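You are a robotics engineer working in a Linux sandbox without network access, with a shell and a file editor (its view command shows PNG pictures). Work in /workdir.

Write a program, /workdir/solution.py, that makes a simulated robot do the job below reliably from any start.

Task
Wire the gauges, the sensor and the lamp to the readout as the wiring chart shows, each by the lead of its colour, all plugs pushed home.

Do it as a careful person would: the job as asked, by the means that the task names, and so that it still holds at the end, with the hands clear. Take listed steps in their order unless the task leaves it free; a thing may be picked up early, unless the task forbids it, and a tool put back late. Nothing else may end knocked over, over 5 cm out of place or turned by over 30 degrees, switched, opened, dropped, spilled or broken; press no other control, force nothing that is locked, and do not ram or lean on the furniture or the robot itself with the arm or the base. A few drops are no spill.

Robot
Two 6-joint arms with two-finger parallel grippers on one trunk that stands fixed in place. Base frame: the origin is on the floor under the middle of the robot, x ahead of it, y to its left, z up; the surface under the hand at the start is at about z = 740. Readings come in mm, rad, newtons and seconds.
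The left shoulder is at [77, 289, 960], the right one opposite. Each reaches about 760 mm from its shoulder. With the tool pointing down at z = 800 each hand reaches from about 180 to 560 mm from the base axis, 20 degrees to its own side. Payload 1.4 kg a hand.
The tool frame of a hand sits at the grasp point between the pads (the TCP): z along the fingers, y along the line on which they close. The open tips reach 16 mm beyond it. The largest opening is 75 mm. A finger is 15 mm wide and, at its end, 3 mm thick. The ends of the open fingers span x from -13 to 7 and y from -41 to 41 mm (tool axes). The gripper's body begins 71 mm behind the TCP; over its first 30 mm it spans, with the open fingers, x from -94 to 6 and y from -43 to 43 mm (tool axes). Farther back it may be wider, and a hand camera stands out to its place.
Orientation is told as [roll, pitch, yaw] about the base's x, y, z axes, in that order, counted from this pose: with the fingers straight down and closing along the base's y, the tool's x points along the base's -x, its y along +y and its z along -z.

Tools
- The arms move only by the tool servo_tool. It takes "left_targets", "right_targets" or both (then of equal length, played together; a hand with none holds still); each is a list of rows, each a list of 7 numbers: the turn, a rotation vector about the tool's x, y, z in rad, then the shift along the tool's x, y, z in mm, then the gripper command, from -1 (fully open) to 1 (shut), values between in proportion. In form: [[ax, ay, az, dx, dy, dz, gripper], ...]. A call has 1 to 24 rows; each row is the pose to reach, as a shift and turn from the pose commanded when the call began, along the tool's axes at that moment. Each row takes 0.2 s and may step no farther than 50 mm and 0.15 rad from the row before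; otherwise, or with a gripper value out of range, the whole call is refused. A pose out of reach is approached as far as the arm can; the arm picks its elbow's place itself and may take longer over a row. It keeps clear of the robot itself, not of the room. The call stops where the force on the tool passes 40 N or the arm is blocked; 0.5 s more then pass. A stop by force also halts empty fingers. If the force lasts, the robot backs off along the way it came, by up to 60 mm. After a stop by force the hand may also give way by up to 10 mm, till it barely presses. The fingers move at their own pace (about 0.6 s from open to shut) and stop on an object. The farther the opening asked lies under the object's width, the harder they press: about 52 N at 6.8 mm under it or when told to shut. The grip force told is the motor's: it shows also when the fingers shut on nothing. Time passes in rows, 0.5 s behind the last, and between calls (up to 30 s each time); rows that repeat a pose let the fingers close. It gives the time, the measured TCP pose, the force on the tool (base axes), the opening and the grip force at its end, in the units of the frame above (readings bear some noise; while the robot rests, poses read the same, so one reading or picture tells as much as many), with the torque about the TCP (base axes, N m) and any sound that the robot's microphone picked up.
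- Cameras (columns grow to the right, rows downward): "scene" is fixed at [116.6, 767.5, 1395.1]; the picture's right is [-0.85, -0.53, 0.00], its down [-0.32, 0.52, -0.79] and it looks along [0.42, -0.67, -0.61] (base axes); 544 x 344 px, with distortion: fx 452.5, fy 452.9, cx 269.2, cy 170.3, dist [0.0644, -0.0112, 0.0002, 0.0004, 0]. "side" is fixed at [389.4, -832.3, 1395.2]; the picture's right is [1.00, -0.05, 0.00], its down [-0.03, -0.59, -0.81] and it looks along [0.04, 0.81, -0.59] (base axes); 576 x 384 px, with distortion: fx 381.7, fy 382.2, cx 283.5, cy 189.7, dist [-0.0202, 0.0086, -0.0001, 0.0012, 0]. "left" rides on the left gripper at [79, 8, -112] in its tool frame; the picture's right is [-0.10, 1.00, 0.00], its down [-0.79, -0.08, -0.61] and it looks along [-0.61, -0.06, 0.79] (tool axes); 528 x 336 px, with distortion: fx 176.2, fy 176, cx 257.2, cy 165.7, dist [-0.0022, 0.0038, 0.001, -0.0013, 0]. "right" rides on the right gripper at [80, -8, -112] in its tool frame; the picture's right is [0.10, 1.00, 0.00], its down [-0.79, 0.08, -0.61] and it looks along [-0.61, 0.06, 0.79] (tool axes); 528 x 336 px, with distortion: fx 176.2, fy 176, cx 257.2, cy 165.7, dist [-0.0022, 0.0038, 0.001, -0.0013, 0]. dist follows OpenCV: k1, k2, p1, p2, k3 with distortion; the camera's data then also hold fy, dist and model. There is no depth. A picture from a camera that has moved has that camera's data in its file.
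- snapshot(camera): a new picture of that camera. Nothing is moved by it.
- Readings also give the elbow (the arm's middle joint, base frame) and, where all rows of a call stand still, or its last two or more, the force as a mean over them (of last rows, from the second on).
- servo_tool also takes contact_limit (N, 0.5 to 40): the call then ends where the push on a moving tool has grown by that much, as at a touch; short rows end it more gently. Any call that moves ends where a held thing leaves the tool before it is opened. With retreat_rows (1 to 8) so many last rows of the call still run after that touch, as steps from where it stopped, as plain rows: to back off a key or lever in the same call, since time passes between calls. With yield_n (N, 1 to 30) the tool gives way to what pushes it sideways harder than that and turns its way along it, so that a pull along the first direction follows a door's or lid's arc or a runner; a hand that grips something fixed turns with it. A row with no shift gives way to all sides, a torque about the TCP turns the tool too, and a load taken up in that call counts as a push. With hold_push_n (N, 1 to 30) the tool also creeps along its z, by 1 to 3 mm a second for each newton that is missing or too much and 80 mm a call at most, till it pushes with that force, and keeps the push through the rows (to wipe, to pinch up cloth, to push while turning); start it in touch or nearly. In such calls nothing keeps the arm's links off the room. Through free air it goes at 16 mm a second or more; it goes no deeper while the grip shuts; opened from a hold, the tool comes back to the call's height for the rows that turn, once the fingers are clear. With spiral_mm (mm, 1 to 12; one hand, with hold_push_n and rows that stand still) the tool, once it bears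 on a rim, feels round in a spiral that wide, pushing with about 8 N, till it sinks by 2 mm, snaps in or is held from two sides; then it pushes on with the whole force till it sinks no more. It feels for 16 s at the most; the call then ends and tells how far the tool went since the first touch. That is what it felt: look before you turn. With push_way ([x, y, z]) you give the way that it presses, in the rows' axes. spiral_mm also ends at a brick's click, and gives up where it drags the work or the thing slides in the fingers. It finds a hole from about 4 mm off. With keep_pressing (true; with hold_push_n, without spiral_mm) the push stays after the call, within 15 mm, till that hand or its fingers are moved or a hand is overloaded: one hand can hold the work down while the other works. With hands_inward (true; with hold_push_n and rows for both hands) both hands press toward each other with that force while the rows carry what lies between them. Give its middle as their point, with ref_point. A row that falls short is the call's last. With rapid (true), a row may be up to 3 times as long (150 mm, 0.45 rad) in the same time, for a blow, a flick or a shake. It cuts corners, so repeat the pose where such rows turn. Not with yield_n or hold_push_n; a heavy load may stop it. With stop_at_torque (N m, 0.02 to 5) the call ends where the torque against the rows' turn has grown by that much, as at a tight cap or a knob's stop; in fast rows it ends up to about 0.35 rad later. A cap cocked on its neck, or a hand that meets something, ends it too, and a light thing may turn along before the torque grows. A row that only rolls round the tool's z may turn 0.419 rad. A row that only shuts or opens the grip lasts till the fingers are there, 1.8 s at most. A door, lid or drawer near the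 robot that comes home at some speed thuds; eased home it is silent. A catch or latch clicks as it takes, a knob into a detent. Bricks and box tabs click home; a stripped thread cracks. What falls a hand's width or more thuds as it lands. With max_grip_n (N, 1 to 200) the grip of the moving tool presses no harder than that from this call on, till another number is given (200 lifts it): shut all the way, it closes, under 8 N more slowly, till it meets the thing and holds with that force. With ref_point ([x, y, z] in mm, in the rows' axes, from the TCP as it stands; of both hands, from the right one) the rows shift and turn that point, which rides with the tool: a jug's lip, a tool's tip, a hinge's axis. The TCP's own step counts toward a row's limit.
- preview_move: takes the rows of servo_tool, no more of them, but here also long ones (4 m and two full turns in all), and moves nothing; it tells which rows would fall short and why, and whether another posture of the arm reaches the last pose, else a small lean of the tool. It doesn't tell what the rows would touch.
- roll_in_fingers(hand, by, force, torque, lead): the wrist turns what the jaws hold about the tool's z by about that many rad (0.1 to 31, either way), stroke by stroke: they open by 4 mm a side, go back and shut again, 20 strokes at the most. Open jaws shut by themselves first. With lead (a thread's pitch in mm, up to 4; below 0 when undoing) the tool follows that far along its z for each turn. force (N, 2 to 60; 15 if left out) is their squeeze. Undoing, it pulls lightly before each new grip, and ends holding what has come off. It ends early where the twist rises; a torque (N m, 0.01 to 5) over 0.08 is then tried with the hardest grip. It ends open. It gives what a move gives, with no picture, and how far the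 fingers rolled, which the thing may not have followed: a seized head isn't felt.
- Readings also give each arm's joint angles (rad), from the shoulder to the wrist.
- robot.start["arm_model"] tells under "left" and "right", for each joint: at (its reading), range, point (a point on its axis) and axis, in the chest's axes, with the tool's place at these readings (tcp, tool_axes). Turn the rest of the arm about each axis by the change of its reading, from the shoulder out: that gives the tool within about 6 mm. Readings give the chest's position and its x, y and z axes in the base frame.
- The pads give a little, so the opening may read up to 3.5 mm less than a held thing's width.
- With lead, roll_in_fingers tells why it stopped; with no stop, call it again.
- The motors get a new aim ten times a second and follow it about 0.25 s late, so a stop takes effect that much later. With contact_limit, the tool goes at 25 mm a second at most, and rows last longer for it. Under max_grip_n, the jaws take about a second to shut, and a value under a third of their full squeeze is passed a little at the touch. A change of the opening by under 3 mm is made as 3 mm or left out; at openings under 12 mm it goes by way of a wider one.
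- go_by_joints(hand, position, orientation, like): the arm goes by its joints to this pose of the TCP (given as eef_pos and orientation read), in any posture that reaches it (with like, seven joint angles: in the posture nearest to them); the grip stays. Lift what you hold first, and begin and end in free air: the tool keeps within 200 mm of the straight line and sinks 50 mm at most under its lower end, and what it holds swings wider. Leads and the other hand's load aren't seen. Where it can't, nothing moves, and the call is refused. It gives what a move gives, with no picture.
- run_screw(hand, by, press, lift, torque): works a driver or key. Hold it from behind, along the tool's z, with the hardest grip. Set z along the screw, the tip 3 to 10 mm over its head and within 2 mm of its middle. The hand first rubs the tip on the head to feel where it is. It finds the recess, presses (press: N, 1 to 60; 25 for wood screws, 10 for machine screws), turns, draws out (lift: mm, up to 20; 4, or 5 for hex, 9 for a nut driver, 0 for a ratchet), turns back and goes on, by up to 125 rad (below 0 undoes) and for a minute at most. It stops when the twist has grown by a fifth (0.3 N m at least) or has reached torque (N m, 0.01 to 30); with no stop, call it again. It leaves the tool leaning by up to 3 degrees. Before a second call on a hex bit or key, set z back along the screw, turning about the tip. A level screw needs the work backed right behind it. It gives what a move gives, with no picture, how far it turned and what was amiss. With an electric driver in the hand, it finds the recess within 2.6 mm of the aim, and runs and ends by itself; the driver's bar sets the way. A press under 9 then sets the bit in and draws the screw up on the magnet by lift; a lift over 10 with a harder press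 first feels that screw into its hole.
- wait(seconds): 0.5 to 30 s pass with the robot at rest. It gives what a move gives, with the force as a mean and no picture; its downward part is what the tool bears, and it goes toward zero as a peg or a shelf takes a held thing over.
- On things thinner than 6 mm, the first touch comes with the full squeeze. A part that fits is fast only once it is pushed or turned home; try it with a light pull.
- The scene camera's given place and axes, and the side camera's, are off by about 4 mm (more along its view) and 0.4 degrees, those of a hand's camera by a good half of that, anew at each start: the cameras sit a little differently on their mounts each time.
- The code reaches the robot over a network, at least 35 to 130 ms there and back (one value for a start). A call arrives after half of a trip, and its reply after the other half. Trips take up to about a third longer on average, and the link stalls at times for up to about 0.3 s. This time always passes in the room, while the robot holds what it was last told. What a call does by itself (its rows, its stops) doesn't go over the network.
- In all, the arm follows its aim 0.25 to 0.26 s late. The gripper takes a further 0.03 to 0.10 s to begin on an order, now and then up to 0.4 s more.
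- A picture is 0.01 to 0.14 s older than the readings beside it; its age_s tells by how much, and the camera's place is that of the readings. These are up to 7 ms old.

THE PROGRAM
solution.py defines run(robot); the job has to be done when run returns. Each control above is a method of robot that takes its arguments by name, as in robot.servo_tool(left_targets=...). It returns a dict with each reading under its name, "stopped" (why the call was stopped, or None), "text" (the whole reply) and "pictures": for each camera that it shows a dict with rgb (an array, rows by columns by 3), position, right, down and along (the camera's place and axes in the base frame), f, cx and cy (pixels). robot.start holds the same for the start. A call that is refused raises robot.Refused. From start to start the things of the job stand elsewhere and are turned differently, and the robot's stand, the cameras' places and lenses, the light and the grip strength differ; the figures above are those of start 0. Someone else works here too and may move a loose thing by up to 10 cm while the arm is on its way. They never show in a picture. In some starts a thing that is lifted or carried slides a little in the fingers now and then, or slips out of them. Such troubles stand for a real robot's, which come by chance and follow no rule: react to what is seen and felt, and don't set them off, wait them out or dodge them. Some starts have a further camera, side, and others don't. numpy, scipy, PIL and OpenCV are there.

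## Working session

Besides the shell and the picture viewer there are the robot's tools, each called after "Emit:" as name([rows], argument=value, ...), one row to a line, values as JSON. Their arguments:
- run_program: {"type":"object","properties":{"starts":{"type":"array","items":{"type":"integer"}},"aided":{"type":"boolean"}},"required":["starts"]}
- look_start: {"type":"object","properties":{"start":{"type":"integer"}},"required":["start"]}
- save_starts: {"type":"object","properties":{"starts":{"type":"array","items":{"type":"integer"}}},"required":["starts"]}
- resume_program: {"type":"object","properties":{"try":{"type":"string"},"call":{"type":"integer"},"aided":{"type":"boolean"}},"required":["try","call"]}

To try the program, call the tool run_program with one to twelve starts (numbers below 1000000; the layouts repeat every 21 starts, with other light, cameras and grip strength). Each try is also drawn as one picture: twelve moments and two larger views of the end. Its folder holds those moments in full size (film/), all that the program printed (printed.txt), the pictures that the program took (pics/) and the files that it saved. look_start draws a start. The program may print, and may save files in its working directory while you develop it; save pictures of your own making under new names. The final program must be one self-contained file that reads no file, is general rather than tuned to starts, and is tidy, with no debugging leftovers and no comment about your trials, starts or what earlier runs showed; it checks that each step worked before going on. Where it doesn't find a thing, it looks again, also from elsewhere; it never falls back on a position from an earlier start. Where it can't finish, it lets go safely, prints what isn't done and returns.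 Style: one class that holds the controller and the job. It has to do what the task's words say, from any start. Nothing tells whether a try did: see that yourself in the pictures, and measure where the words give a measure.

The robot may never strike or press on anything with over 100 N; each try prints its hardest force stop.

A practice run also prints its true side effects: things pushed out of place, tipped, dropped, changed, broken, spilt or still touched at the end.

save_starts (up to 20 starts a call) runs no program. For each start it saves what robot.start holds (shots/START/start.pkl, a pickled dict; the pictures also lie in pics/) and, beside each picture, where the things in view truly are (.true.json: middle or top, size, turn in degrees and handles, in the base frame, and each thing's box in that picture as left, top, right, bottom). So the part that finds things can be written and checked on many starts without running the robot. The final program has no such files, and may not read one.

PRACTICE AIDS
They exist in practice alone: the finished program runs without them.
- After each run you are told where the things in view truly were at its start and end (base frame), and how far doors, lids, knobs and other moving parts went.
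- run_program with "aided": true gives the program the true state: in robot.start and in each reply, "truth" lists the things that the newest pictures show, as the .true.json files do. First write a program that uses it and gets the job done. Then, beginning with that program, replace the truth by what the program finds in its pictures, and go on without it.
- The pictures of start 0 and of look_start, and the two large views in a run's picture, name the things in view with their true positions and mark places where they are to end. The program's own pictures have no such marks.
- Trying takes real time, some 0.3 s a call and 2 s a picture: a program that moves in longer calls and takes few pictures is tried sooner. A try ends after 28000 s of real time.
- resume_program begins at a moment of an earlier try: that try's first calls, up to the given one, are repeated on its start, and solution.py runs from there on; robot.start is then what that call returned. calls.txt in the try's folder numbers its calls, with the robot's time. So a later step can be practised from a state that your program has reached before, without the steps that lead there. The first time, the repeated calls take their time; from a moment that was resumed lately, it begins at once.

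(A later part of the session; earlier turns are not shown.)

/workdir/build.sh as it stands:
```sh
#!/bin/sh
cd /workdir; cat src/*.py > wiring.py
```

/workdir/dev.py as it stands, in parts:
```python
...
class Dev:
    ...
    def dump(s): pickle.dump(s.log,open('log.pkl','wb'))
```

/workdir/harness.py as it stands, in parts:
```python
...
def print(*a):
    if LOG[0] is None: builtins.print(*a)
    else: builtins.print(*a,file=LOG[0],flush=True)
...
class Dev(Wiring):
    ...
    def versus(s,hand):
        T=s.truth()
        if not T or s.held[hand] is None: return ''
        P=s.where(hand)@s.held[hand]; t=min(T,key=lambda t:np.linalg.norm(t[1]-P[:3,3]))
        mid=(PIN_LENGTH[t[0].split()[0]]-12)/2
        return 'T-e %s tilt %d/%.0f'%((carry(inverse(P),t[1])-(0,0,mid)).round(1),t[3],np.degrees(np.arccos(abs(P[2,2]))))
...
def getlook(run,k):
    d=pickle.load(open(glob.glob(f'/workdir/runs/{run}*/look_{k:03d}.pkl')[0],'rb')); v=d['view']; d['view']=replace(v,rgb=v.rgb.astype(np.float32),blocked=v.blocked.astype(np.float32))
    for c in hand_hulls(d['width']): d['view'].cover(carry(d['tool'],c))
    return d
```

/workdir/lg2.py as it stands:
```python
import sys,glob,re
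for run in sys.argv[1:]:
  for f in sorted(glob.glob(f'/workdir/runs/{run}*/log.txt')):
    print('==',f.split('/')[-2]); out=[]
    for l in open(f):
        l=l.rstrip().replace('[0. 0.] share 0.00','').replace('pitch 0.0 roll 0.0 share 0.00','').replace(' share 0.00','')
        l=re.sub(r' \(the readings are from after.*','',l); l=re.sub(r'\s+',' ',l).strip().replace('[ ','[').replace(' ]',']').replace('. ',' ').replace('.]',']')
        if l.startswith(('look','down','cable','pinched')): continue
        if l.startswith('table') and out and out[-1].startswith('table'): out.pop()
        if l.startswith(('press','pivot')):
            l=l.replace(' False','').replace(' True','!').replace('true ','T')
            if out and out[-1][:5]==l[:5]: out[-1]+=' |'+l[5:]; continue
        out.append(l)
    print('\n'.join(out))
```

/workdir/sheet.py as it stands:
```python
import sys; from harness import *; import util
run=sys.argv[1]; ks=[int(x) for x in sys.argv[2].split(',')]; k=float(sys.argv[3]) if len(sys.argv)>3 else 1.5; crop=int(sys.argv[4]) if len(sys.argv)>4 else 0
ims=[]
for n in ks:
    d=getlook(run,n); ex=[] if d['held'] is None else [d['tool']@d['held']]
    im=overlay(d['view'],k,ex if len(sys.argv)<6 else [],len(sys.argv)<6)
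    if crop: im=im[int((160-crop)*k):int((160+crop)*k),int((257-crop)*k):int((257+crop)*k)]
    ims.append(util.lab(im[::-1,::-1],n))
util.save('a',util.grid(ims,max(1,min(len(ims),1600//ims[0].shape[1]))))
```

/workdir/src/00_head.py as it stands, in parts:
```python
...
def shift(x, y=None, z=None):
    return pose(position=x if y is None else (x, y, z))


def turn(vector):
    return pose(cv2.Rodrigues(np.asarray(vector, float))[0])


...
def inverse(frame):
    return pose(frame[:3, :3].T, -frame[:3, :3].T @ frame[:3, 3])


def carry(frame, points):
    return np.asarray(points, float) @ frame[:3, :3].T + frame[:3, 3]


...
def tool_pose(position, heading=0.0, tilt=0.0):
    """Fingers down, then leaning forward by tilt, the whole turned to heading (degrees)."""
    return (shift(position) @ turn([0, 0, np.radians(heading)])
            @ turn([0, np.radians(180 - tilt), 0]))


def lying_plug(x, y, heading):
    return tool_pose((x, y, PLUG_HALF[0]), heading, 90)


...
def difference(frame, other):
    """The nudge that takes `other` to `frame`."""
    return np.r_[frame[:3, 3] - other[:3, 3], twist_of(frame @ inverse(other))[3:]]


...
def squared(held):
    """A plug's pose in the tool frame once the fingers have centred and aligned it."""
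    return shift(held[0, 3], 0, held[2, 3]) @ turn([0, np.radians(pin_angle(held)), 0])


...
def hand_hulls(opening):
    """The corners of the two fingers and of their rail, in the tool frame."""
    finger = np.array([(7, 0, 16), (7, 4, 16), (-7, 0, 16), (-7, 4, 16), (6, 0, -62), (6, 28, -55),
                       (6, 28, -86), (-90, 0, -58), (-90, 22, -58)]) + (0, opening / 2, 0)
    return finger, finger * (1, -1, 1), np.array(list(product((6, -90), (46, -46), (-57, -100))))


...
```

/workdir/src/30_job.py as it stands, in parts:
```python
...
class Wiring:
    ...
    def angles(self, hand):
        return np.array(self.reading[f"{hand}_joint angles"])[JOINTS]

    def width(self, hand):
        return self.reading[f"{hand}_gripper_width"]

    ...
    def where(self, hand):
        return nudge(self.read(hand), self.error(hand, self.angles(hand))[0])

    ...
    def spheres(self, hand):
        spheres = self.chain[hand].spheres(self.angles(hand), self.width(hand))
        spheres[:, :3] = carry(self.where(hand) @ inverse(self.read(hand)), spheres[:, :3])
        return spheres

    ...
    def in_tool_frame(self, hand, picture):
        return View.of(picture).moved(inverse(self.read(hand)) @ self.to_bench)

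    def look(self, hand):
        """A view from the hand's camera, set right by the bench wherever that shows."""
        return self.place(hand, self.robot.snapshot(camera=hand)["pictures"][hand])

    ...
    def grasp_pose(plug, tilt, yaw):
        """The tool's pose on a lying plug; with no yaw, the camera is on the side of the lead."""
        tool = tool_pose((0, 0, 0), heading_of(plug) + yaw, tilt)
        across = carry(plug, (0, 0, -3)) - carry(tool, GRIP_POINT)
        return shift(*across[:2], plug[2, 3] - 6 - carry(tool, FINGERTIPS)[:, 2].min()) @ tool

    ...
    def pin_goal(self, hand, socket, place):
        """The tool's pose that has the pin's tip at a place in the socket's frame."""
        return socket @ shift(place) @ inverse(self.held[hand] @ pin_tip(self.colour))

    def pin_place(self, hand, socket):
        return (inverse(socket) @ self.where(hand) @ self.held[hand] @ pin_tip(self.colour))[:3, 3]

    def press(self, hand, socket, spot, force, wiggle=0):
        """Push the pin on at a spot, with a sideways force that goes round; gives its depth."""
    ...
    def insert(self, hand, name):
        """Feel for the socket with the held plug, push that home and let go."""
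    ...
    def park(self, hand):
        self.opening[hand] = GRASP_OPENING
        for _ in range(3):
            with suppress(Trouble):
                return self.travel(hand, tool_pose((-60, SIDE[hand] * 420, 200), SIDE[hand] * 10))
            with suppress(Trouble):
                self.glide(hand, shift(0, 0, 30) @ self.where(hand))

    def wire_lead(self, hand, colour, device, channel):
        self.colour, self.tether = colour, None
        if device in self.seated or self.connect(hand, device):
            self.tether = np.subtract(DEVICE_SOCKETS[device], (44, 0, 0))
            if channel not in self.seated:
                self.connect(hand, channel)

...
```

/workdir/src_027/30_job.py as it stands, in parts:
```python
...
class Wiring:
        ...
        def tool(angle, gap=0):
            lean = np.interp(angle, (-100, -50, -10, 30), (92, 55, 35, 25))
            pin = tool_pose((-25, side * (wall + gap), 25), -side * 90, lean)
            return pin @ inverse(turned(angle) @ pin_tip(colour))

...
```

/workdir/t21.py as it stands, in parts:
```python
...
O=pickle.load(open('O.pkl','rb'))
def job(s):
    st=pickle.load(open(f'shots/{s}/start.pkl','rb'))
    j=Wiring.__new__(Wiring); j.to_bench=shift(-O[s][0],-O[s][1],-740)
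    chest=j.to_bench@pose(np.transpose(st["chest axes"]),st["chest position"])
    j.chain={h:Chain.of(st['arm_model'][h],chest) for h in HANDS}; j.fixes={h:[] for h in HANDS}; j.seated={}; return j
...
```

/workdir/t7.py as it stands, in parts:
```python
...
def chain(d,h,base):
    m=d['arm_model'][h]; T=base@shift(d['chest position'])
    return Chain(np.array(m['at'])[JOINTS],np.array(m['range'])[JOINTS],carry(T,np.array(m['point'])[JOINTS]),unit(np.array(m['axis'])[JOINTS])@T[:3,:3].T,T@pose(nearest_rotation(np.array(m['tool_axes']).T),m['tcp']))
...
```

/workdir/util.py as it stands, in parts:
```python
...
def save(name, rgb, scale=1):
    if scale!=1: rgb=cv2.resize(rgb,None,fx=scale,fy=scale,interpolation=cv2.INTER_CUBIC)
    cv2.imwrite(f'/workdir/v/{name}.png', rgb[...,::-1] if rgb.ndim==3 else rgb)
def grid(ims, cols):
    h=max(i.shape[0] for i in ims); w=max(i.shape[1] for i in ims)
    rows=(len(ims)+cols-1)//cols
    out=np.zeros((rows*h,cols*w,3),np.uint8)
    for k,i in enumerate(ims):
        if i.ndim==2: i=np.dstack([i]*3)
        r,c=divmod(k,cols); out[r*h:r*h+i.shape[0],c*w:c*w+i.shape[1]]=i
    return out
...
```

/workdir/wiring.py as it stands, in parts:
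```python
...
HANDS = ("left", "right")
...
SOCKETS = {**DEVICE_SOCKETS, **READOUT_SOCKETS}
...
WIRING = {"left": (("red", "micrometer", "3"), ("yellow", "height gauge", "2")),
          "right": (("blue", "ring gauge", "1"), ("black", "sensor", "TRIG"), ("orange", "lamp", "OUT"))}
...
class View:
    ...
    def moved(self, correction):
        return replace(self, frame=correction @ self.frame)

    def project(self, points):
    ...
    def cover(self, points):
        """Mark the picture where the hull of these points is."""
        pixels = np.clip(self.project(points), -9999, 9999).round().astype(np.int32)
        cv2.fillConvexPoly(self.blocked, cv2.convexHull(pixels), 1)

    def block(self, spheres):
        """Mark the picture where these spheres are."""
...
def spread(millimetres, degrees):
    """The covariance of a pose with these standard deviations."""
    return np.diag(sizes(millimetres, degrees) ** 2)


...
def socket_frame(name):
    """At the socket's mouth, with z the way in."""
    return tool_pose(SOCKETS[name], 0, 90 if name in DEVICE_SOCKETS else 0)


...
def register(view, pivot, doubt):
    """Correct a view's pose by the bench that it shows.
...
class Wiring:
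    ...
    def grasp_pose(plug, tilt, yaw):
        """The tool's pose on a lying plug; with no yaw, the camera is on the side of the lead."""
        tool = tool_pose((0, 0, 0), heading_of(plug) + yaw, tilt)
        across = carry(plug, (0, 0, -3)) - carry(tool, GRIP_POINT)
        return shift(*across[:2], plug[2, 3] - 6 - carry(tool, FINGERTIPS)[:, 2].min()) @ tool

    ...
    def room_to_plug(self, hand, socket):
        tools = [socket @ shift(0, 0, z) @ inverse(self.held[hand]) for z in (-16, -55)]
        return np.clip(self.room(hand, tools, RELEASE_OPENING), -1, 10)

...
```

View /workdir/v/a.png

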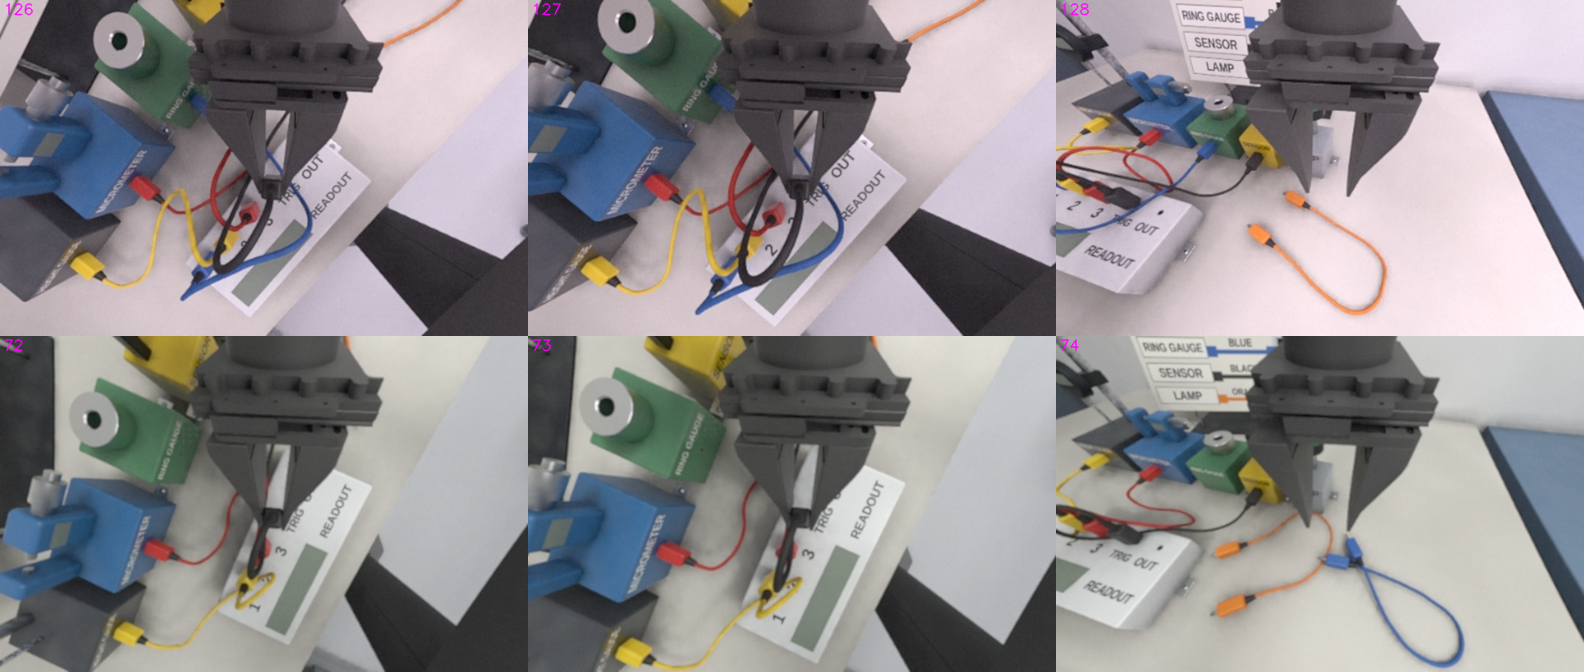

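View /workdir/runs/029_start12/film.png

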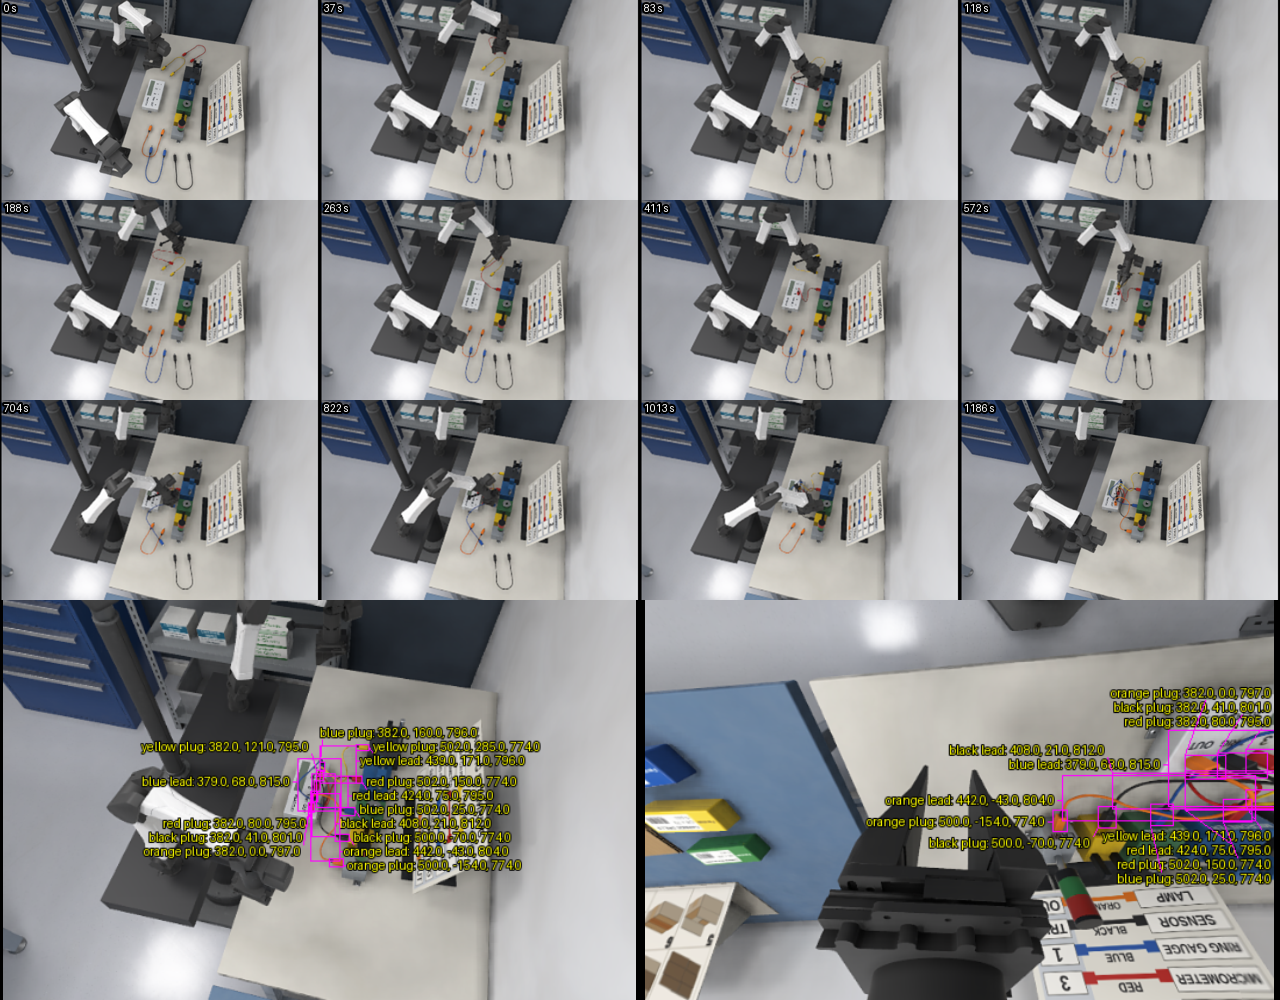

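```bash
cd /workdir && cp -r src src_029 && cat > solution.py <<'E'
import sys; sys.path.insert(0,'/workdir')
from harness import *
class X(Dev):
    def push_home(s,hand,socket):
        ok=super().push_home(hand,socket)
        if not ok: return ok
        spot=s.pin_place(hand,socket)[:2]; rec=[]
        for F in (0,6,12,18,24,12,0):
            s.press(hand,socket,spot,F)
            pic=s.robot.snapshot(camera=hand)['pictures'][hand]
            keep=pickle.dumps((s.fixes,s.error_model)); tool=s.where(hand)
            v=s.in_tool_frame(hand,pic).moved(tool@shift(s.mounting[hand]))
            for o in HANDS: v.block(s.spheres(o))
            for c in hand_hulls(s.width(hand)): v.cover(carry(tool,c))
            v.block([(*carry(tool@s.held[hand],(0,0,z)),13) for z in (-30,-15,0,15)])
            c,_,b=register(v,tool[:3,3],spread(5,2)); d=difference(c@tool,tool); R=socket[:3,:3]
            e=difference(tool,s.pin_goal(hand,socket,s.pin_place(hand,socket)))
            print('FLEX',F,'backing',round(b),'true-read',d[:3]@R,np.degrees(d[3:])@R,'read-nominal',np.degrees(e[3:])@R,'place',s.pin_place(hand,socket),s.versus(hand))
            rec.append(dict(F=F,d=d,socket=socket,angles=s.angles(hand),tool=tool,chain=s.chain[hand],ft=s.reading[hand+'_ft_force'],tq=s.reading[hand+'_torque']))
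        pickle.dump(rec,open(f'flex_{s.target}.pkl','wb'))
        return ok
def run(robot):
    s=X(robot)
    for hand in HANDS: s.look(hand); s.park(hand)
    hand,k=('left',0) if 'start0' in os.getcwd() else ('right',1)
    s.wire_lead(hand,*WIRING[hand][k])
E
sed -i 's/across = carry(plug, (0, 0, -3))/across = carry(plug, (0, 0, -6))/' src/30_job.py; sh build.sh
```

```text
(no output)
```

Emit:
run_program(starts=[0,2], aided=true)

```text
start 0: the program ran to its end; ended at 243 s after 216 calls; force stops 0; side effects: none; picture: runs/030_start0/film.png
truly, at the start (base frame, mm): yellow lead middle [444.0, 311.0, 743.0]; yellow plug middle [428.0, 198.0, 748.0], turned 58.0 degrees; yellow plug middle [358.0, 237.0, 748.0], turned 76.0 degrees; red lead middle [514.0, 450.0, 743.0]; red plug middle [587.0, 363.0, 748.0], turned 105.0 degrees; red plug middle [512.0, 336.0, 748.0], turned 125.0 degrees; blue lead middle [457.0, -418.0, 744.0]; blue plug middle [495.0, -312.0, 748.0], turned 138.0 degrees; blue plug middle [417.0, -312.0, 748.0], turned -90.0 degrees; black lead middle [597.0, -425.0, 743.0]; black plug middle [624.0, -317.0, 748.0], turned 95.0 degrees; black plug middle [545.0, -327.0, 748.0], turned 89.0 degrees; orange lead middle [420.0, -273.0, 743.0]; orange plug middle [489.0, -186.0, 748.0], turned 74.0 degrees; orange plug middle [413.0, -162.0, 748.0], turned 79.0 degrees
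truly, at the end (base frame, mm): yellow lead middle [446.0, 312.0, 743.0]; yellow plug middle [430.0, 202.0, 748.0], turned -86.0 degrees; yellow plug middle [358.0, 237.0, 748.0], turned 148.0 degrees; red lead middle [420.0, 13.0, 806.0]; red plug middle [382.0, 30.0, 795.0], turned 55.0 degrees; red plug middle [502.0, 100.0, 774.0], turned -87.0 degrees; blue lead middle [457.0, -418.0, 744.0]; blue plug middle [495.0, -312.0, 748.0], turned 138.0 degrees; blue plug middle [417.0, -312.0, 748.0], turned -90.0 degrees; black lead middle [597.0, -425.0, 743.0]; black plug middle [624.0, -317.0, 748.0], turned 95.0 degrees; black plug middle [545.0, -327.0, 748.0], turned 89.0 degrees; orange lead middle [420.0, -273.0, 743.0]; orange plug middle [489.0, -186.0, 748.0], turned 74.0 degrees; orange plug middle [413.0, -162.0, 748.0], turned 79.0 degrees; wiring chart middle [804.0, 135.0, 903.0], turned -89.0 degrees

start 2: the program ran to its end; ended at 196 s after 165 calls; force stops 1, the hardest at 40 N; side effects: none; picture: runs/030_start2/film.png
truly, at the start (base frame, mm): yellow lead middle [360.0, 190.0, 743.0]; yellow plug middle [402.0, 85.0, 748.0], turned 88.0 degrees; yellow plug middle [322.0, 83.0, 748.0], turned 106.0 degrees; red lead middle [560.0, 359.0, 743.0]; red plug middle [559.0, 246.0, 748.0], turned 64.0 degrees; red plug middle [485.0, 275.0, 748.0], turned 84.0 degrees; blue lead middle [417.0, -540.0, 743.0]; blue plug middle [437.0, -428.0, 748.0], turned 85.0 degrees; blue plug middle [358.0, -442.0, 748.0], turned 105.0 degrees; black lead middle [534.0, -554.0, 743.0]; black plug middle [618.0, -481.0, 748.0], turned 60.0 degrees; black plug middle [548.0, -444.0, 748.0], turned 54.0 degrees; orange lead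 middle [453.0, -364.0, 744.0]; orange plug middle [414.0, -268.0, 748.0], turned 175.0 degrees; orange plug middle [350.0, -317.0, 748.0], turned 125.0 degrees
truly, at the end (base frame, mm): yellow lead middle [360.0, 190.0, 743.0]; yellow plug middle [402.0, 85.0, 748.0], turned 88.0 degrees; yellow plug middle [322.0, 83.0, 748.0], turned 106.0 degrees; red lead middle [560.0, 359.0, 743.0]; red plug middle [559.0, 246.0, 748.0], turned 64.0 degrees; red plug middle [485.0, 275.0, 748.0], turned 84.0 degrees; blue lead middle [405.0, -520.0, 743.0]; blue plug middle [437.0, -427.0, 748.0], turned -108.0 degrees; blue plug middle [385.0, -402.0, 748.0], turned 83.0 degrees; black lead middle [385.0, -183.0, 801.0]; black plug middle [383.0, -158.0, 799.0], turned 110.0 degrees; black plug middle [500.0, -269.0, 774.0], turned 111.0 degrees; orange lead middle [453.0, -364.0, 744.0]; orange plug middle [414.0, -268.0, 748.0], turned 175.0 degrees; orange plug middle [350.0, -315.0, 748.0], turned 114.0 degrees; wiring chart middle [794.0, -79.0, 903.0], turned -76.0 degrees
```

```bash
cd /workdir; python lg2.py 030 | cut -c1-620
```

```text
== 030_start0
survey 3
survey 4 0.95 [160 308] h-78; 0.91 [234 335] h-81;
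PICK [160 308] h-78 (40, 0)
grip w 15.1
held 8 w 15.0 [-1.8 18.5] a-51 T-e [0.1 -1.8 -2.6] tilt 90/88
MARK micrometer_held call 18 t 26.8 look 8
socket micrometer heading -0 lean 0
check 9 clear 7.7 w 15.0 [-1.5 18.7] a-51 T-e [-0 0.3 -2.9] tilt 89/90
check 10 clear 8.4 w 15.0 [-1.7 18.6] a-51 T-e [-0.7 -0.9 -2.6] tilt 89/90
press 6 [-0.9 9.7 4.3] F [0 -0 -6] T[0 8 0] 89
short 2.3 [-0.4 16.6] a-51 T-e [1.1 1.5 0.3] tilt 89/90
press 6 [-2.1 1.4 8.6] F [1 1 -4] T[-1 0 7] 89 | 10 [-4 1.6 11.4] F [2 0 -7] T[-1 0 8] 88 | 14 [-3.7 2.3 13.3] F [-0 0 -12] T[-1 0 9] 88
SOUND 42 heard: snap
press 18 [-4.9 2 18.5] F [4 -2 -13]! T[-1 0 14] 89 | 22 [-5.5 3 20.1] F [0 -0 -20] T[-1 0 14] 88
FLEX 0 backing 172 true-read [1 -0.6 0] [0.2 0.1 -0] read-nominal [-0.1 0.3 -0.2] place [-1.4 1.5 14.5] T-e [0.6 -1.4 -0.5] tilt 88/90
press 6 [-2.7 1.7 15.9] F [-2 0 -7] T[-1 0 14] 88
FLEX 6 backing 172 true-read [1.4 -0.5 -1.7] [0.3 0.3 0] read-nominal [-0.1 -0.1 -0.2] place [-2.7 1.7 15.9] T-e [1.7 -1.6 -1.9] tilt 88/90
press 12 [-3 2 17.4] F [-0 1 -12] T[-1 0 14] 88
FLEX 12 backing 168 true-read [1.9 -1 -2.8] [0.5 0.5 0.1] read-nominal [-0.3 -0.1 0] place [-3 2 17.4] T-e [1.9 -1.8 -3.4] tilt 88/90
press 18 [-4.3 2.3 19] F [-2 0 -19] T[-1 0 14] 88
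FLEX 18 backing 171 true-read [3 -1.2 -4.3] [0.6 0.8 0.2] read-nominal [-0.5 -0.3 -0.1] place [-4.3 2.3 19] T-e [3.2 -2 -5.1] tilt 88/90
press 24 [-5 3.1 20.9] F [-5 0 -28] T[-1 0 14] 88
FLEX 24 backing 171 true-read [3.5 -2.1 -6.4] [0.7 1.1 0.2] read-nominal [-0.5 -0.4 0.1] place [-5 3.1 20.9] T-e [3.8 -2.8 -6.9] tilt 88/90
press 12 [-2.8 2.1 17.8] F [-4 0 -16] T[-1 0 14] 87
FLEX 12 backing 175 true-read [2.3 -1.6 -3.5] [0.4 0.5 0.1] read-nominal [-0.2 0.8 0.2] place [-2.8 2.1 17.8] T-e [2.3 -2 -3.7] tilt 87/89
FLEX 0 backing 173 true-read [-0 -0.6 -0.4] [0.2 -0 -0] read-nominal [0 0.7 0.1] place [-0.5 1.4 14.6] T-e [-0.1 -1.5 -0.6] tilt 88/89
WATCH 58 micrometer [-1 0 0] 88 ['connect', 'wire_lead']
MARK micrometer_done call 60 t 72.8 look 10
survey 11 0.96 [33 272] h51;
PICK [33 272] h51 (47, 0)
grip w 15.2
held 15 w 15.2 [-3.6 15] a-41 T-e [-1.8 -1.5 -0.9] tilt 85/87
MARK 3_held call 72 t 88.5 look 15
socket 3 heading 65 lean 0
check 16 clear 8.4 w 15.2 [-5.7 13.7] a-41 T-e [0.1 1.5 -0.8] tilt 1/1
check 17 clear 8.0 w 15.2 [-5.6 13.8] a-42 T-e [0.1 0.8 -0.1] tilt 2/1
press 6 [0.6 9.7 3.2] F [-1 -0 -6] T[1 11 1] 4
short 1.2 [-4.9 12.8] a-42 T-e [0.3 0.7 1.8] tilt 3/1
press 6 [-0.4 1 2.3] F [-2 0 -10] T[-0 1 1] 3 | 6 [2.1 -0.1 2.1] F [-2 0 -7] T[3 1 1] 3 | 6 [-3.6 -0.4 9.1] F [0 0 -6] T[-1 0 8] 3 | 10 [-3.3 -0 10.4] F [1 -0 -8] T[-2 -0 9] 4 | 14 [-2.9 0.1 11.7] F [-2 -1 -15] T[-2 -0 9] 4 | 18 [-3.1 0.3 12.9] F [0 1 -16] T[-2 -0 10] 4 | 22 [-3 0.7 14.3] F [-2 -1 -22] T[-1 -0 10] 4 | 26 [-3.5 2.5 16.6] F [-1 1 -27] T[-2 -0 11] 4 | 30 [-3.4 3.6 18.1] F [-1 -1 -30] T[-2 -0 11] 4 | 6 [0.9 2.8 1.8] F [-1 2 -5] T[1 3 1] 2 | 6 [-1.2 -3 2] F [-1 1 -7] T[-1 -2 1] 3 | 6 [-2.9 3.5 2.3] F [-1 0 -7] T[-1 4 1] 2 | 6 [0.7 -2.2 2.3] F [-1 0 -7] T[1 -2 1] 3 | 6 [6 -0.4 2.3] F [-3 -0 -9]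 T[7 0 1
Trying again: the red pin did not find its socket.
REST [80 260] h45
survey 19 0.97 [80 254] h33;
PICK [80 254] h33 (47, 0)
grip w 15.1
held 23 w 15.1 [-3.7 16.8] a-37 T-e [2.2 0.9 0.4] tilt 85/84
MARK 3_held call 177 t 201.7 look 23
socket 3 heading 55 lean 0
check 24 clear 6.6 w 15.1 [-2.3 17.7] a-41 T-e [0.6 1.1 1.2] tilt 2/5
check 25 clear 8.0 w 15.1 [-2.9 17.4] a-40 T-e [0.7 0.7 1.6] tilt 3/1
press 6 [-0.8 8.9 2] F [-2 -1 -7] T[-1 9 1] 2
short -0.0 [-2.9 17.4] a-40 T-e [0.4 0.6 0.7] tilt 2/0
press 6 [-0.6 -0.4 9.1] F [-1 -2 -4] T[-1 1 9] 2 | 10 [-1.4 -0.4 11.8] F [-0 -1 -10] T[-1 1 10] 2 | 14 [-1.1 0 13.8] F [-0 2 -14] T[-1 -0 11] 3
SOUND 198 heard: snap
press 18 [-1.6 0.1 18.1] F [-1 -1 -18]! T[-1 1 15] 2 | 22 [-1.3 0.4 19.5] F [-3 -0 -25] T[-1 1 15] 3
FLEX 0 backing 267 true-read [-2.5 0 0.2] [-0 -0 -0.4] read-nominal [0 1 -0.2] place [1.6 -0.5 14] T-e [-2.4 0.2 0.9] tilt 3/1
press 6 [0.1 -0.7 16] F [-3 2 -8] T[-1 1 15] 2
FLEX 6 backing 271 true-read [-1.1 -0 -1.7] [-0 0.4 -0.4] read-nominal [0 0.1 -0.1] place [0.1 -0.7 16] T-e [-0.9 1.3 -1] tilt 2/0
press 12 [-0.5 -0.3 17.7] F [-4 1 -15] T[-1 1 15] 2
FLEX 12 backing 271 true-read [-1.1 -0.3 -3.2] [0.1 0.6 -0.5] read-nominal [-0.1 -0.1 0.2] place [-0.5 -0.3 17.7] T-e [-0.4 0.9 -2.7] tilt 2/0
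press 18 [-0.7 0.4 18.9] F [-4 1 -22] T[-1 1 15] 2
FLEX 18 backing 270 true-read [-0.8 -0.6 -4.5] [0.2 0.7 -0.5] read-nominal [-0.1 -0.2 0.1] place [-0.7 0.4 18.9] T-e [-0.2 0.2 -3.9] tilt 2/0
press 24 [-0.6 2 20.4] F [-5 2 -28] T[-1 1 15] 2
FLEX 24 backing 269 true-read [-0.9 -2.4 -6.6] [0.5 0.8 -0.6] read-nominal [-0.4 -0.3 0.1] place [-0.6 2 20.4] T-e [-0.4 -1.1 -5.4] tilt 2/1
press 12 [0.7 -0.1 17.8] F [-8 1 -19] T[-1 -0 15] 3
FLEX 12 backing 267 true-read [-1.7 -0.3 -3.6] [0.2 0.6 -0.6] read-nominal [-0.2 0.9 -0.3] place [0.7 -0.1 17.8] T-e [-1.6 -0 -2.9] tilt 3/1
FLEX 0 backing 266 true-read [-2.7 0.1 -0.3] [-0 -0 -0.4] read-nominal [-0.2 1 -0.2] place [2 -0.7 14.1] T-e [-2.8 0.5 0.8] tilt 3/1
WATCH 214 3 [-1 1 1] 3 ['connect', 'wire_lead']
MARK 3_done call 216 t 243.4 look 25
== 030_start2
survey 3
survey 4 0.89 [194 -323] h63; 0.78 [263 -361] h51;
PICK [194 -323] h63 (40, 0)
grip w 15.1
held 8 w 15.1 [-2.5 17.5] a-50 T-e [-0.4 0.5 -5.1] tilt 90/90
MARK sensor_held call 18 t 27.7 look 8
socket sensor heading -0 lean 0
check 9 clear 5.9 w 15.1 [-3.1 17.2] a-50 T-e [0.1 0.1 -3.2] tilt 90/89
check 10 clear 3.5 w 15.1 [-3.1 17.2] a-49 T-e [0.2 0.1 -2.8] tilt 90/89
press 6 [-0.2 8.2 5.4] F [-0 0 -7] T[0 9 1] 90
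short 3.4 [-1.2 14.2] a-49 T-e [1.4 0.1 -0.1] tilt 90/89
press 6 [-1 -0.8 5.9] F [-5 1 -9] T[0 0 5] 90 | 10 [-2.1 -1 7.9] F [-3 -1 -13] T[0 0 6] 90
SOUND 40 heard: snap
press 14 [-3.3 -1.1 13.1] F [-2 -0 -10]! T[0 0 10] 90 | 18 [-2.6 -1.4 14.3] F [-10 -1 -25] T[0 0 10] 89
FLEX 0 backing 133 true-read [-1 0.8 -0.7] [-0.1 -0 0] read-nominal [-0.1 0.9 0] place [1 -0.8 10.1] T-e [-0.5 0.8 -0.1] tilt 90/89
press 6 [-0.8 -1.2 11.4] F [-9 -0 -13] T[0 0 10] 90
FLEX 6 backing 133 true-read [0.2 1.1 -2] [-0.1 0.3 0] read-nominal [-0 0.3 0.1] place [-0.8 -1.2 11.4] T-e [0.9 1.2 -1.4] tilt 90/90
press 12 [-1.5 -1.4 13.2] F [-12 0 -19] T[0 0 10] 90
FLEX 12 backing 132 true-read [0.8 1.1 -3.5] [-0.2 0.6 0.1] read-nominal [0.1 0.4 0.1] place [-1.5 -1.4 13.2] T-e [1.7 1.4 -3.2] tilt 90/90
press 18 [-2 -1.8 14.8] F [-13 -1 -28] T[0 0 10] 90
FLEX 18 backing 121 true-read [1.6 1.3 -4.8] [-0.3 0.7 0.2] read-nominal [0.2 0.6 -0.2] place [-2 -1.8 14.8] T-e [2.4 1.7 -4.7] tilt 90/89
STOP 51 stopped in row 2 (right hand): the force on the tool passed its limit at 40 N
press 24 [0.1 -1.3 9.8] F [-1 1 -2] T[0 0 10] 89
FLEX 24 backing 133 true-read [-0.3 1.2 -0.6] [-0.1 0.1 0.1] read-nominal [0 2.2 -0.1] place [0.1 -1.3 9.8] T-e [0.9 1.3 0.2] tilt 89/88
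press 12 [-1.8 -1.8 13.1] F [-11 -1 -20] T[1 0 10] 91
FLEX 12 backing 118 true-read [1.7 1.6 -3.5] [-0.2 0.6 0.2] read-nominal [0.2 -0.5 -0.1] place [-1.8 -1.8 13.1] T-e [2.5 1.7 -3.1] tilt 91/89
FLEX 0 backing 131 true-read [-0.9 1.5 -1.1] [-0.2 0 0.1] read-nominal [-0 0.5 0] place [1 -1.3 10.4] T-e [0.3 1.4 -0.4] tilt 91/89
WATCH 56 sensor [1 0 0] 91 ['connect', 'wire_lead']
MARK sensor_done call 58 t 71.9 look 10
survey 11 0.89 [114 -389] h-45;
PICK [114 -389] h-45 (47, 0)
grip w 15.1
held 15 w 15.1 [-2.4 17.7] a-44 T-e [0.2 2 -0.9] tilt 88/89
MARK TRIG_held call 70 t 88.7 look 15
socket TRIG heading -70 lean 0
check 16 clear 5.5 w 15.1 [-3.1 17.3] a-41 T-e [0.2 -0.3 -4] tilt 3/3
check 17 clear 5.4 w 15.1 [-2.7 17.5] a-41 T-e [-0.2 0.2 -3.6] tilt 0/1
press 6 [-1.3 8 7.6] F [-2 -1 -7] T[-1 8 1] 1
short 5.6 [0.3 12.8] a-41 T-e [1.4 -0.1 2.2] tilt 1/0
press 6 [-1.4 -0.1 4.9] F [-0 -1 -6] T[0 0 5] 0 | 10 [-2.1 0.1 6.6] F [1 -1 -8] T[0 0 6] 1 | 14 [-1.8 -0.1 8.2] F [-1 -1 -12] T[0 0 7] 1 | 18 [-2.3 -0.3 10.1] F [-1 -0 -17] T[0 0 8] 1 | 22 [-2.5 -0.6 11.6] F [-1 0 -21] T[0 0 9] 1 | 26 [-2.4 -0.9 12.5] F [-4 -1 -26] T[-0 1 9] 2 | 30 [-2.7 -1.3 13.3] F [-2 -0 -30] T[-0 1 9] 1 | 6 [3 0.1 1.6] F [-3 -1 -6] T[4 0 1] 1 | 6 [-3.3 0 3.7] F [1 -0 -5] T[0 0 4] 1 | 10 [-3.8 0.1 6.4] F [2 -1 -8] T[0 0 6] 1 | 14 [-3.4 0.2 7.9] F [-1 -1 -13] T[0 0 7] 1 | 18 [-3.3 -0.2 10.1] F [-1 -0 -15] T[0 0 8] 1 | 22 [-2.6 -0.6 11.6] F [-2 0 -22] T[0 0 9] 2 | 26 [-2.9 -0.7 12.5] F [-1 -1 -2
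SOUND 147 heard: snap
press 26 [-2.3 -0.8 12.9] F [-3 0 -28]! T[-0 1 9] 2 | 30 [-2.1 -2.6 13.9] F [-4 0 -32] T[-0 1 9] 2
FLEX 0 backing 290 true-read [-0.5 -0.2 0.1] [-0.1 -0 0.2] read-nominal [0.4 0.8 0.6] place [0.4 -0.3 7.1] T-e [-0 0.1 1.9] tilt 1/1
press 6 [-1.3 -0.2 9.1] F [-2 -0 -7] T[0 0 9] 1
FLEX 6 backing 285 true-read [0.6 0 -1.3] [-0.1 0.3 0.3] read-nominal [0.2 -0.1 0.3] place [-1.3 -0.2 9.1] T-e [1.2 0 -0.1] tilt 1/0
press 12 [-1.6 -0.3 10.3] F [-3 -0 -16] T[0 0 9] 1
FLEX 12 backing 286 true-read [1.1 -0.2 -2.9] [-0.1 0.6 0.3] read-nominal [0.2 -0.1 0.4] place [-1.6 -0.3 10.3] T-e [1.6 0.1 -1.3] tilt 1/0
press 18 [-1.9 -0.5 11.3] F [-5 -0 -22] T[-0 1 9] 1
FLEX 18 backing 288 true-read [1.1 0.1 -3.8] [-0.1 0.7 0.4] read-nominal [0.7 -0.1 0.4] place [-1.9 -0.5 11.3] T-e [1.5 1.1 -2.4] tilt 1/1
press 24 [-1.6 -1.3 12.7] F [-5 -0 -26] T[-0 1 9] 1
FLEX 24 backing 286 true-read [1.1 0.8 -4.5] [-0.3 0.9 0.6] read-nominal [0.9 -0.2 0.5] place [-1.6 -1.3 12.7] T-e [1.2 1.8 -3.8] tilt 1/1
press 12 [-0.8 -0.5 10.8] F [-6 1 -17] T[-0 1 9] 1
FLEX 12 backing 287 true-read [0.3 0 -2.9] [-0 0.6 0.4] read-nominal [0.5 0.3 1.1] place [-0.8 -0.5 10.8] T-e [0.7 1.2 -1.8] tilt 1/1
FLEX 0 backing 289 true-read [-0.6 0 -0.4] [-0.1 -0 0.2] read-nominal [0.7 1 1.1] place [0.2 -0.2 7.7] T-e [-0.1 0.8 1.3] tilt 1/1
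WATCH 163 TRIG [-1 0 -1] 1 ['connect', 'wire_lead']
WATCH 164 TRIG [-1 2 -1] 5 ['grip', 'let_go', 'insert']
MARK TRIG_done call 165 t 195.8 look 17
```

```bash
cd /workdir && python - <<'E'
from harness import *; import util
ims=[]
for run,k,name in (('030_start2',17,'TRIG'),('029_start12',127,'TRIG'),('029_start12',128,'TRIG'),('029_start12',135,'TRIG'),('029_start2',74,'TRIG'),('029_start2',87,'TRIG'),('028_start0',103,'TRIG'),('028_start0',111,'TRIG')):
    d=getlook(run,k); v=d['view']; u=v.project(np.array(SOCKETS[name])+(0,0,12)).round().astype(int)
    im=np.pad((255*(v.rgb/255)**.55).astype(np.uint8),((50,50),(50,50),(0,0)))
    u=np.clip(u,0,(527,335)); im=cv2.resize(im[u[1]:u[1]+100,u[0]:u[0]+100],None,fx=3.9,fy=3.9,interpolation=cv2.INTER_CUBIC)
    ims.append(util.lab(im[::-1,::-1],k))
util.save('a',util.grid(ims,4))
E
ls runs/030_start2/film runs/030_start2 | head -40
```

```text
runs/030_start2:
calls.txt
film
film.png
flex_TRIG.pkl
flex_sensor.pkl
log.txt
look_001.pkl
look_002.pkl
look_003.pkl
look_004.pkl
look_005.pkl
look_006.pkl
look_007.pkl
look_008.pkl
look_009.pkl
look_010.pkl
look_011.pkl
look_012.pkl
look_013.pkl
look_014.pkl
look_015.pkl
look_016.pkl
look_017.pkl
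pics
printed.txt
solution.py
start.pkl
state_TRIG_done.pkl
state_TRIG_held.pkl
state_sensor_done.pkl
state_sensor_held.pkl

runs/030_start2/film:
00_0s.png
01_20s.png
02_33s.png
03_50s.png
04_68s.png
05_81s.png
```

View /workdir/v/a.png

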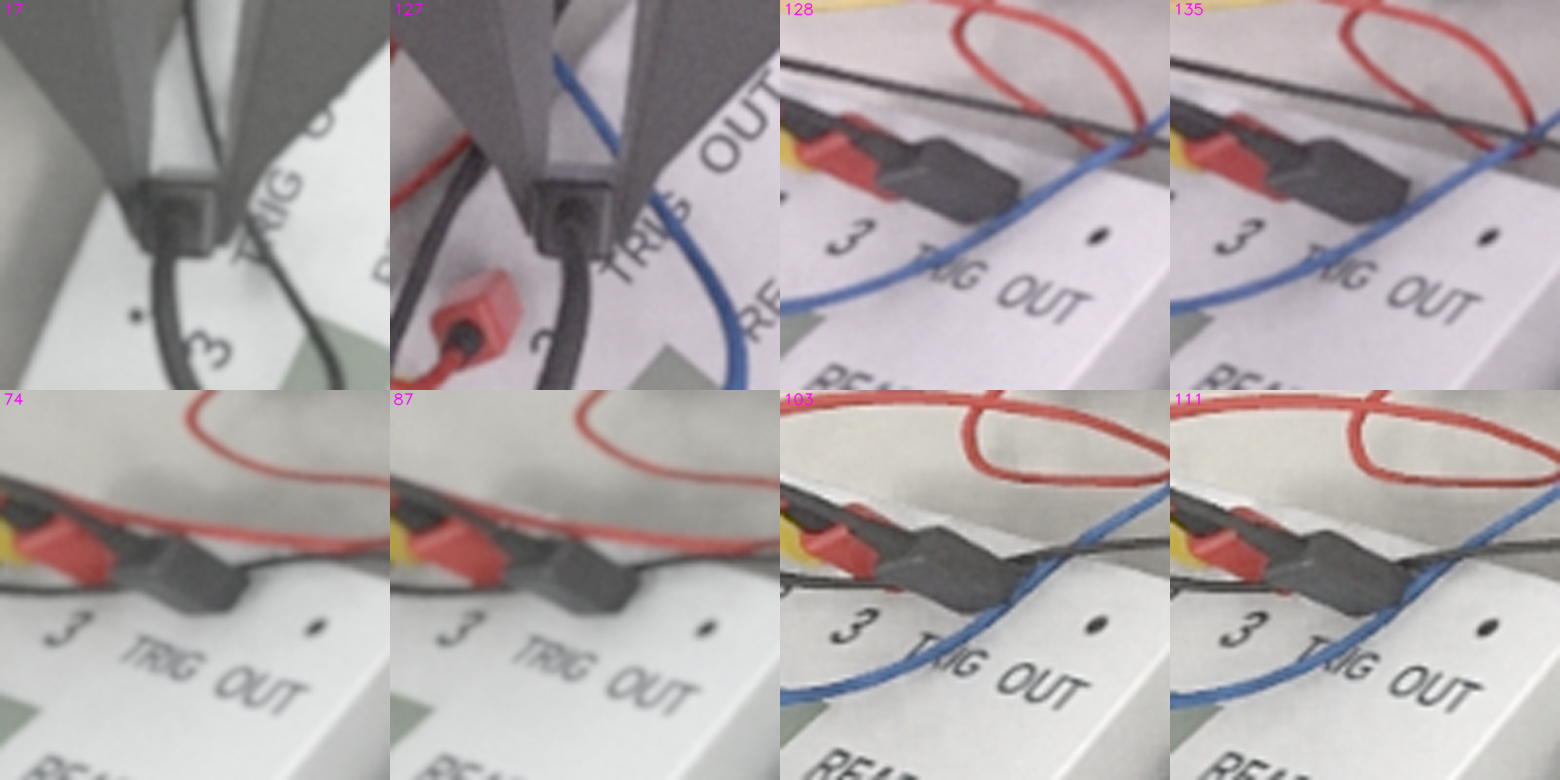

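```bash
cd /workdir && cat t21.py | head -40; cat t40.py; python sheet.py 029_start12 75,76,84,105,106,45 1 0 x
```

```text
import sys,pickle; from harness import *
O=pickle.load(open('O.pkl','rb'))
def job(s):
    st=pickle.load(open(f'shots/{s}/start.pkl','rb'))
    j=Wiring.__new__(Wiring); j.to_bench=shift(-O[s][0],-O[s][1],-740)
    chest=j.to_bench@pose(np.transpose(st["chest axes"]),st["chest position"])
    j.chain={h:Chain.of(st['arm_model'][h],chest) for h in HANDS}; j.fixes={h:[] for h in HANDS}; j.seated={}; return j
if __name__=='__main__':
  j=job(0); print(np.degrees(j.chain['left'].limits))
  plug=lying_plug(0,0,180); tool=j.grasp_pose(plug,-30,180); held=squared(inverse(tool)@plug@turn([0,0,np.pi])); print(held)
  for s in range(21):
    j=job(s); out=[]
    for c,dev,ch in WIRING:
        hand='left' if DEVICE_SOCKETS[dev][1]>0 else 'right'
        r={h:j.room(hand,[tool_pose(SOCKETS[ch],h)@shift(0,0,z)@inverse(held) for z in (-16,-75)],26) for h in range(-50,51,10)}
        ok=[h for h in r if r[h]>3]
        out.append(f"{ch}:{min(ok) if ok else '-'}..{max(ok) if ok else '-'}({max(r.values()):.0f})")
        j.seated[dev]=c; j.seated[ch]=c
    print(s,np.round(O[s][:2]),*out)
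def restore(run,mark):
    j=Dev.__new__(Dev); j.__dict__.update(pickle.load(open(glob.glob(f'runs/{run}*/state_{mark}.pkl')[0],'rb'))); return j
from t21 import *
for s in (0,2,9,12,16,19):
    j=job(s); out=[]
    for hand in HANDS:
      for c,dev,ch in WIRING[hand]:
        j.seated[dev]=c
        plug=lying_plug(0,0,0); held=squared(inverse(j.grasp_pose(plug,44,0))@plug)
        t=time.time(); j.held={hand:held}; f=j.plan_socket(hand,ch); out.append("%s h%.0f %.2f"%(ch,heading_of(f),f[2,2])); j.seated[ch]=c
    print(s,*out,'%.1fs'%(time.time()-t))
```

View /workdir/v/a.png

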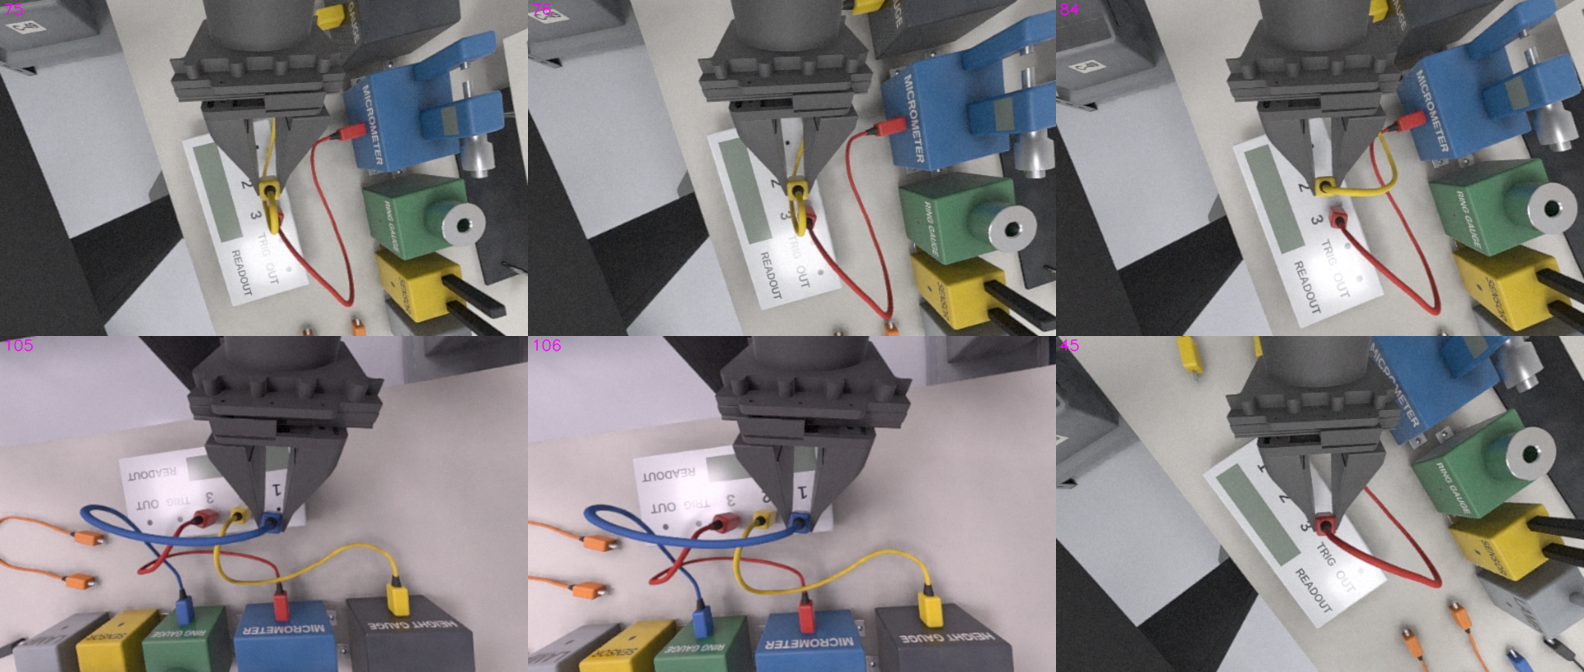

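```bash
cd /workdir && cat > t44.py <<'E'
from t21 import *
plug=lying_plug(0,0,0)
H=list(range(50,141,10)); print(H)
for s in (0,2,9,12,16,19,6):
    j=job(s); print(s,O[s][:2].round())
    for hand in HANDS:
      for c,dev,ch in WIRING[hand]:
        j.seated[dev]=c
        held=squared(inverse(j.grasp_pose(plug,47,0))@plug); j.held={hand:held}
        if ch!='1':
            print('  ',ch.ljust(5),*['%3.0f'%j.room_to_plug(hand,tool_pose(SOCKETS[ch],SIDE[hand]*h)) for h in H],' | ',*['%3.0f'%j.room_to_plug(hand,tool_pose(SOCKETS[ch],SIDE[hand]*h)) for h in range(-200,-119,10)])
        j.seated[ch]=c
print(np.degrees(j.chain['left'].limits))
# ring gauge with TRIG seated, rolled
for s in (0,2,9,12,16):
    j=job(s); j.seated={'3':'r','2':'y','TRIG':'k','sensor':'k','micrometer':'r'}
    for tilt in (40,35):
        j.held={'right':squared(inverse(j.grasp_pose(plug,tilt,0))@plug)}
        print(s,tilt,*['%3.0f'%j.room_to_plug('right',socket_frame('ring gauge')@turn([0,0,np.radians(r)])) for r in range(-40,41,10)])
E
python t44.py
```

```text
[50, 60, 70, 80, 90, 100, 110, 120, 130, 140]Traceback (most recent call last):
  File "/workdir/t44.py", line 5, in <module>
    j=job(s); print(s,O[s][:2].round())
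                      ^^^^^^^^^^^^^^
AttributeError: 'list' object has no attribute 'round'. Did you mean: 'count'?
```

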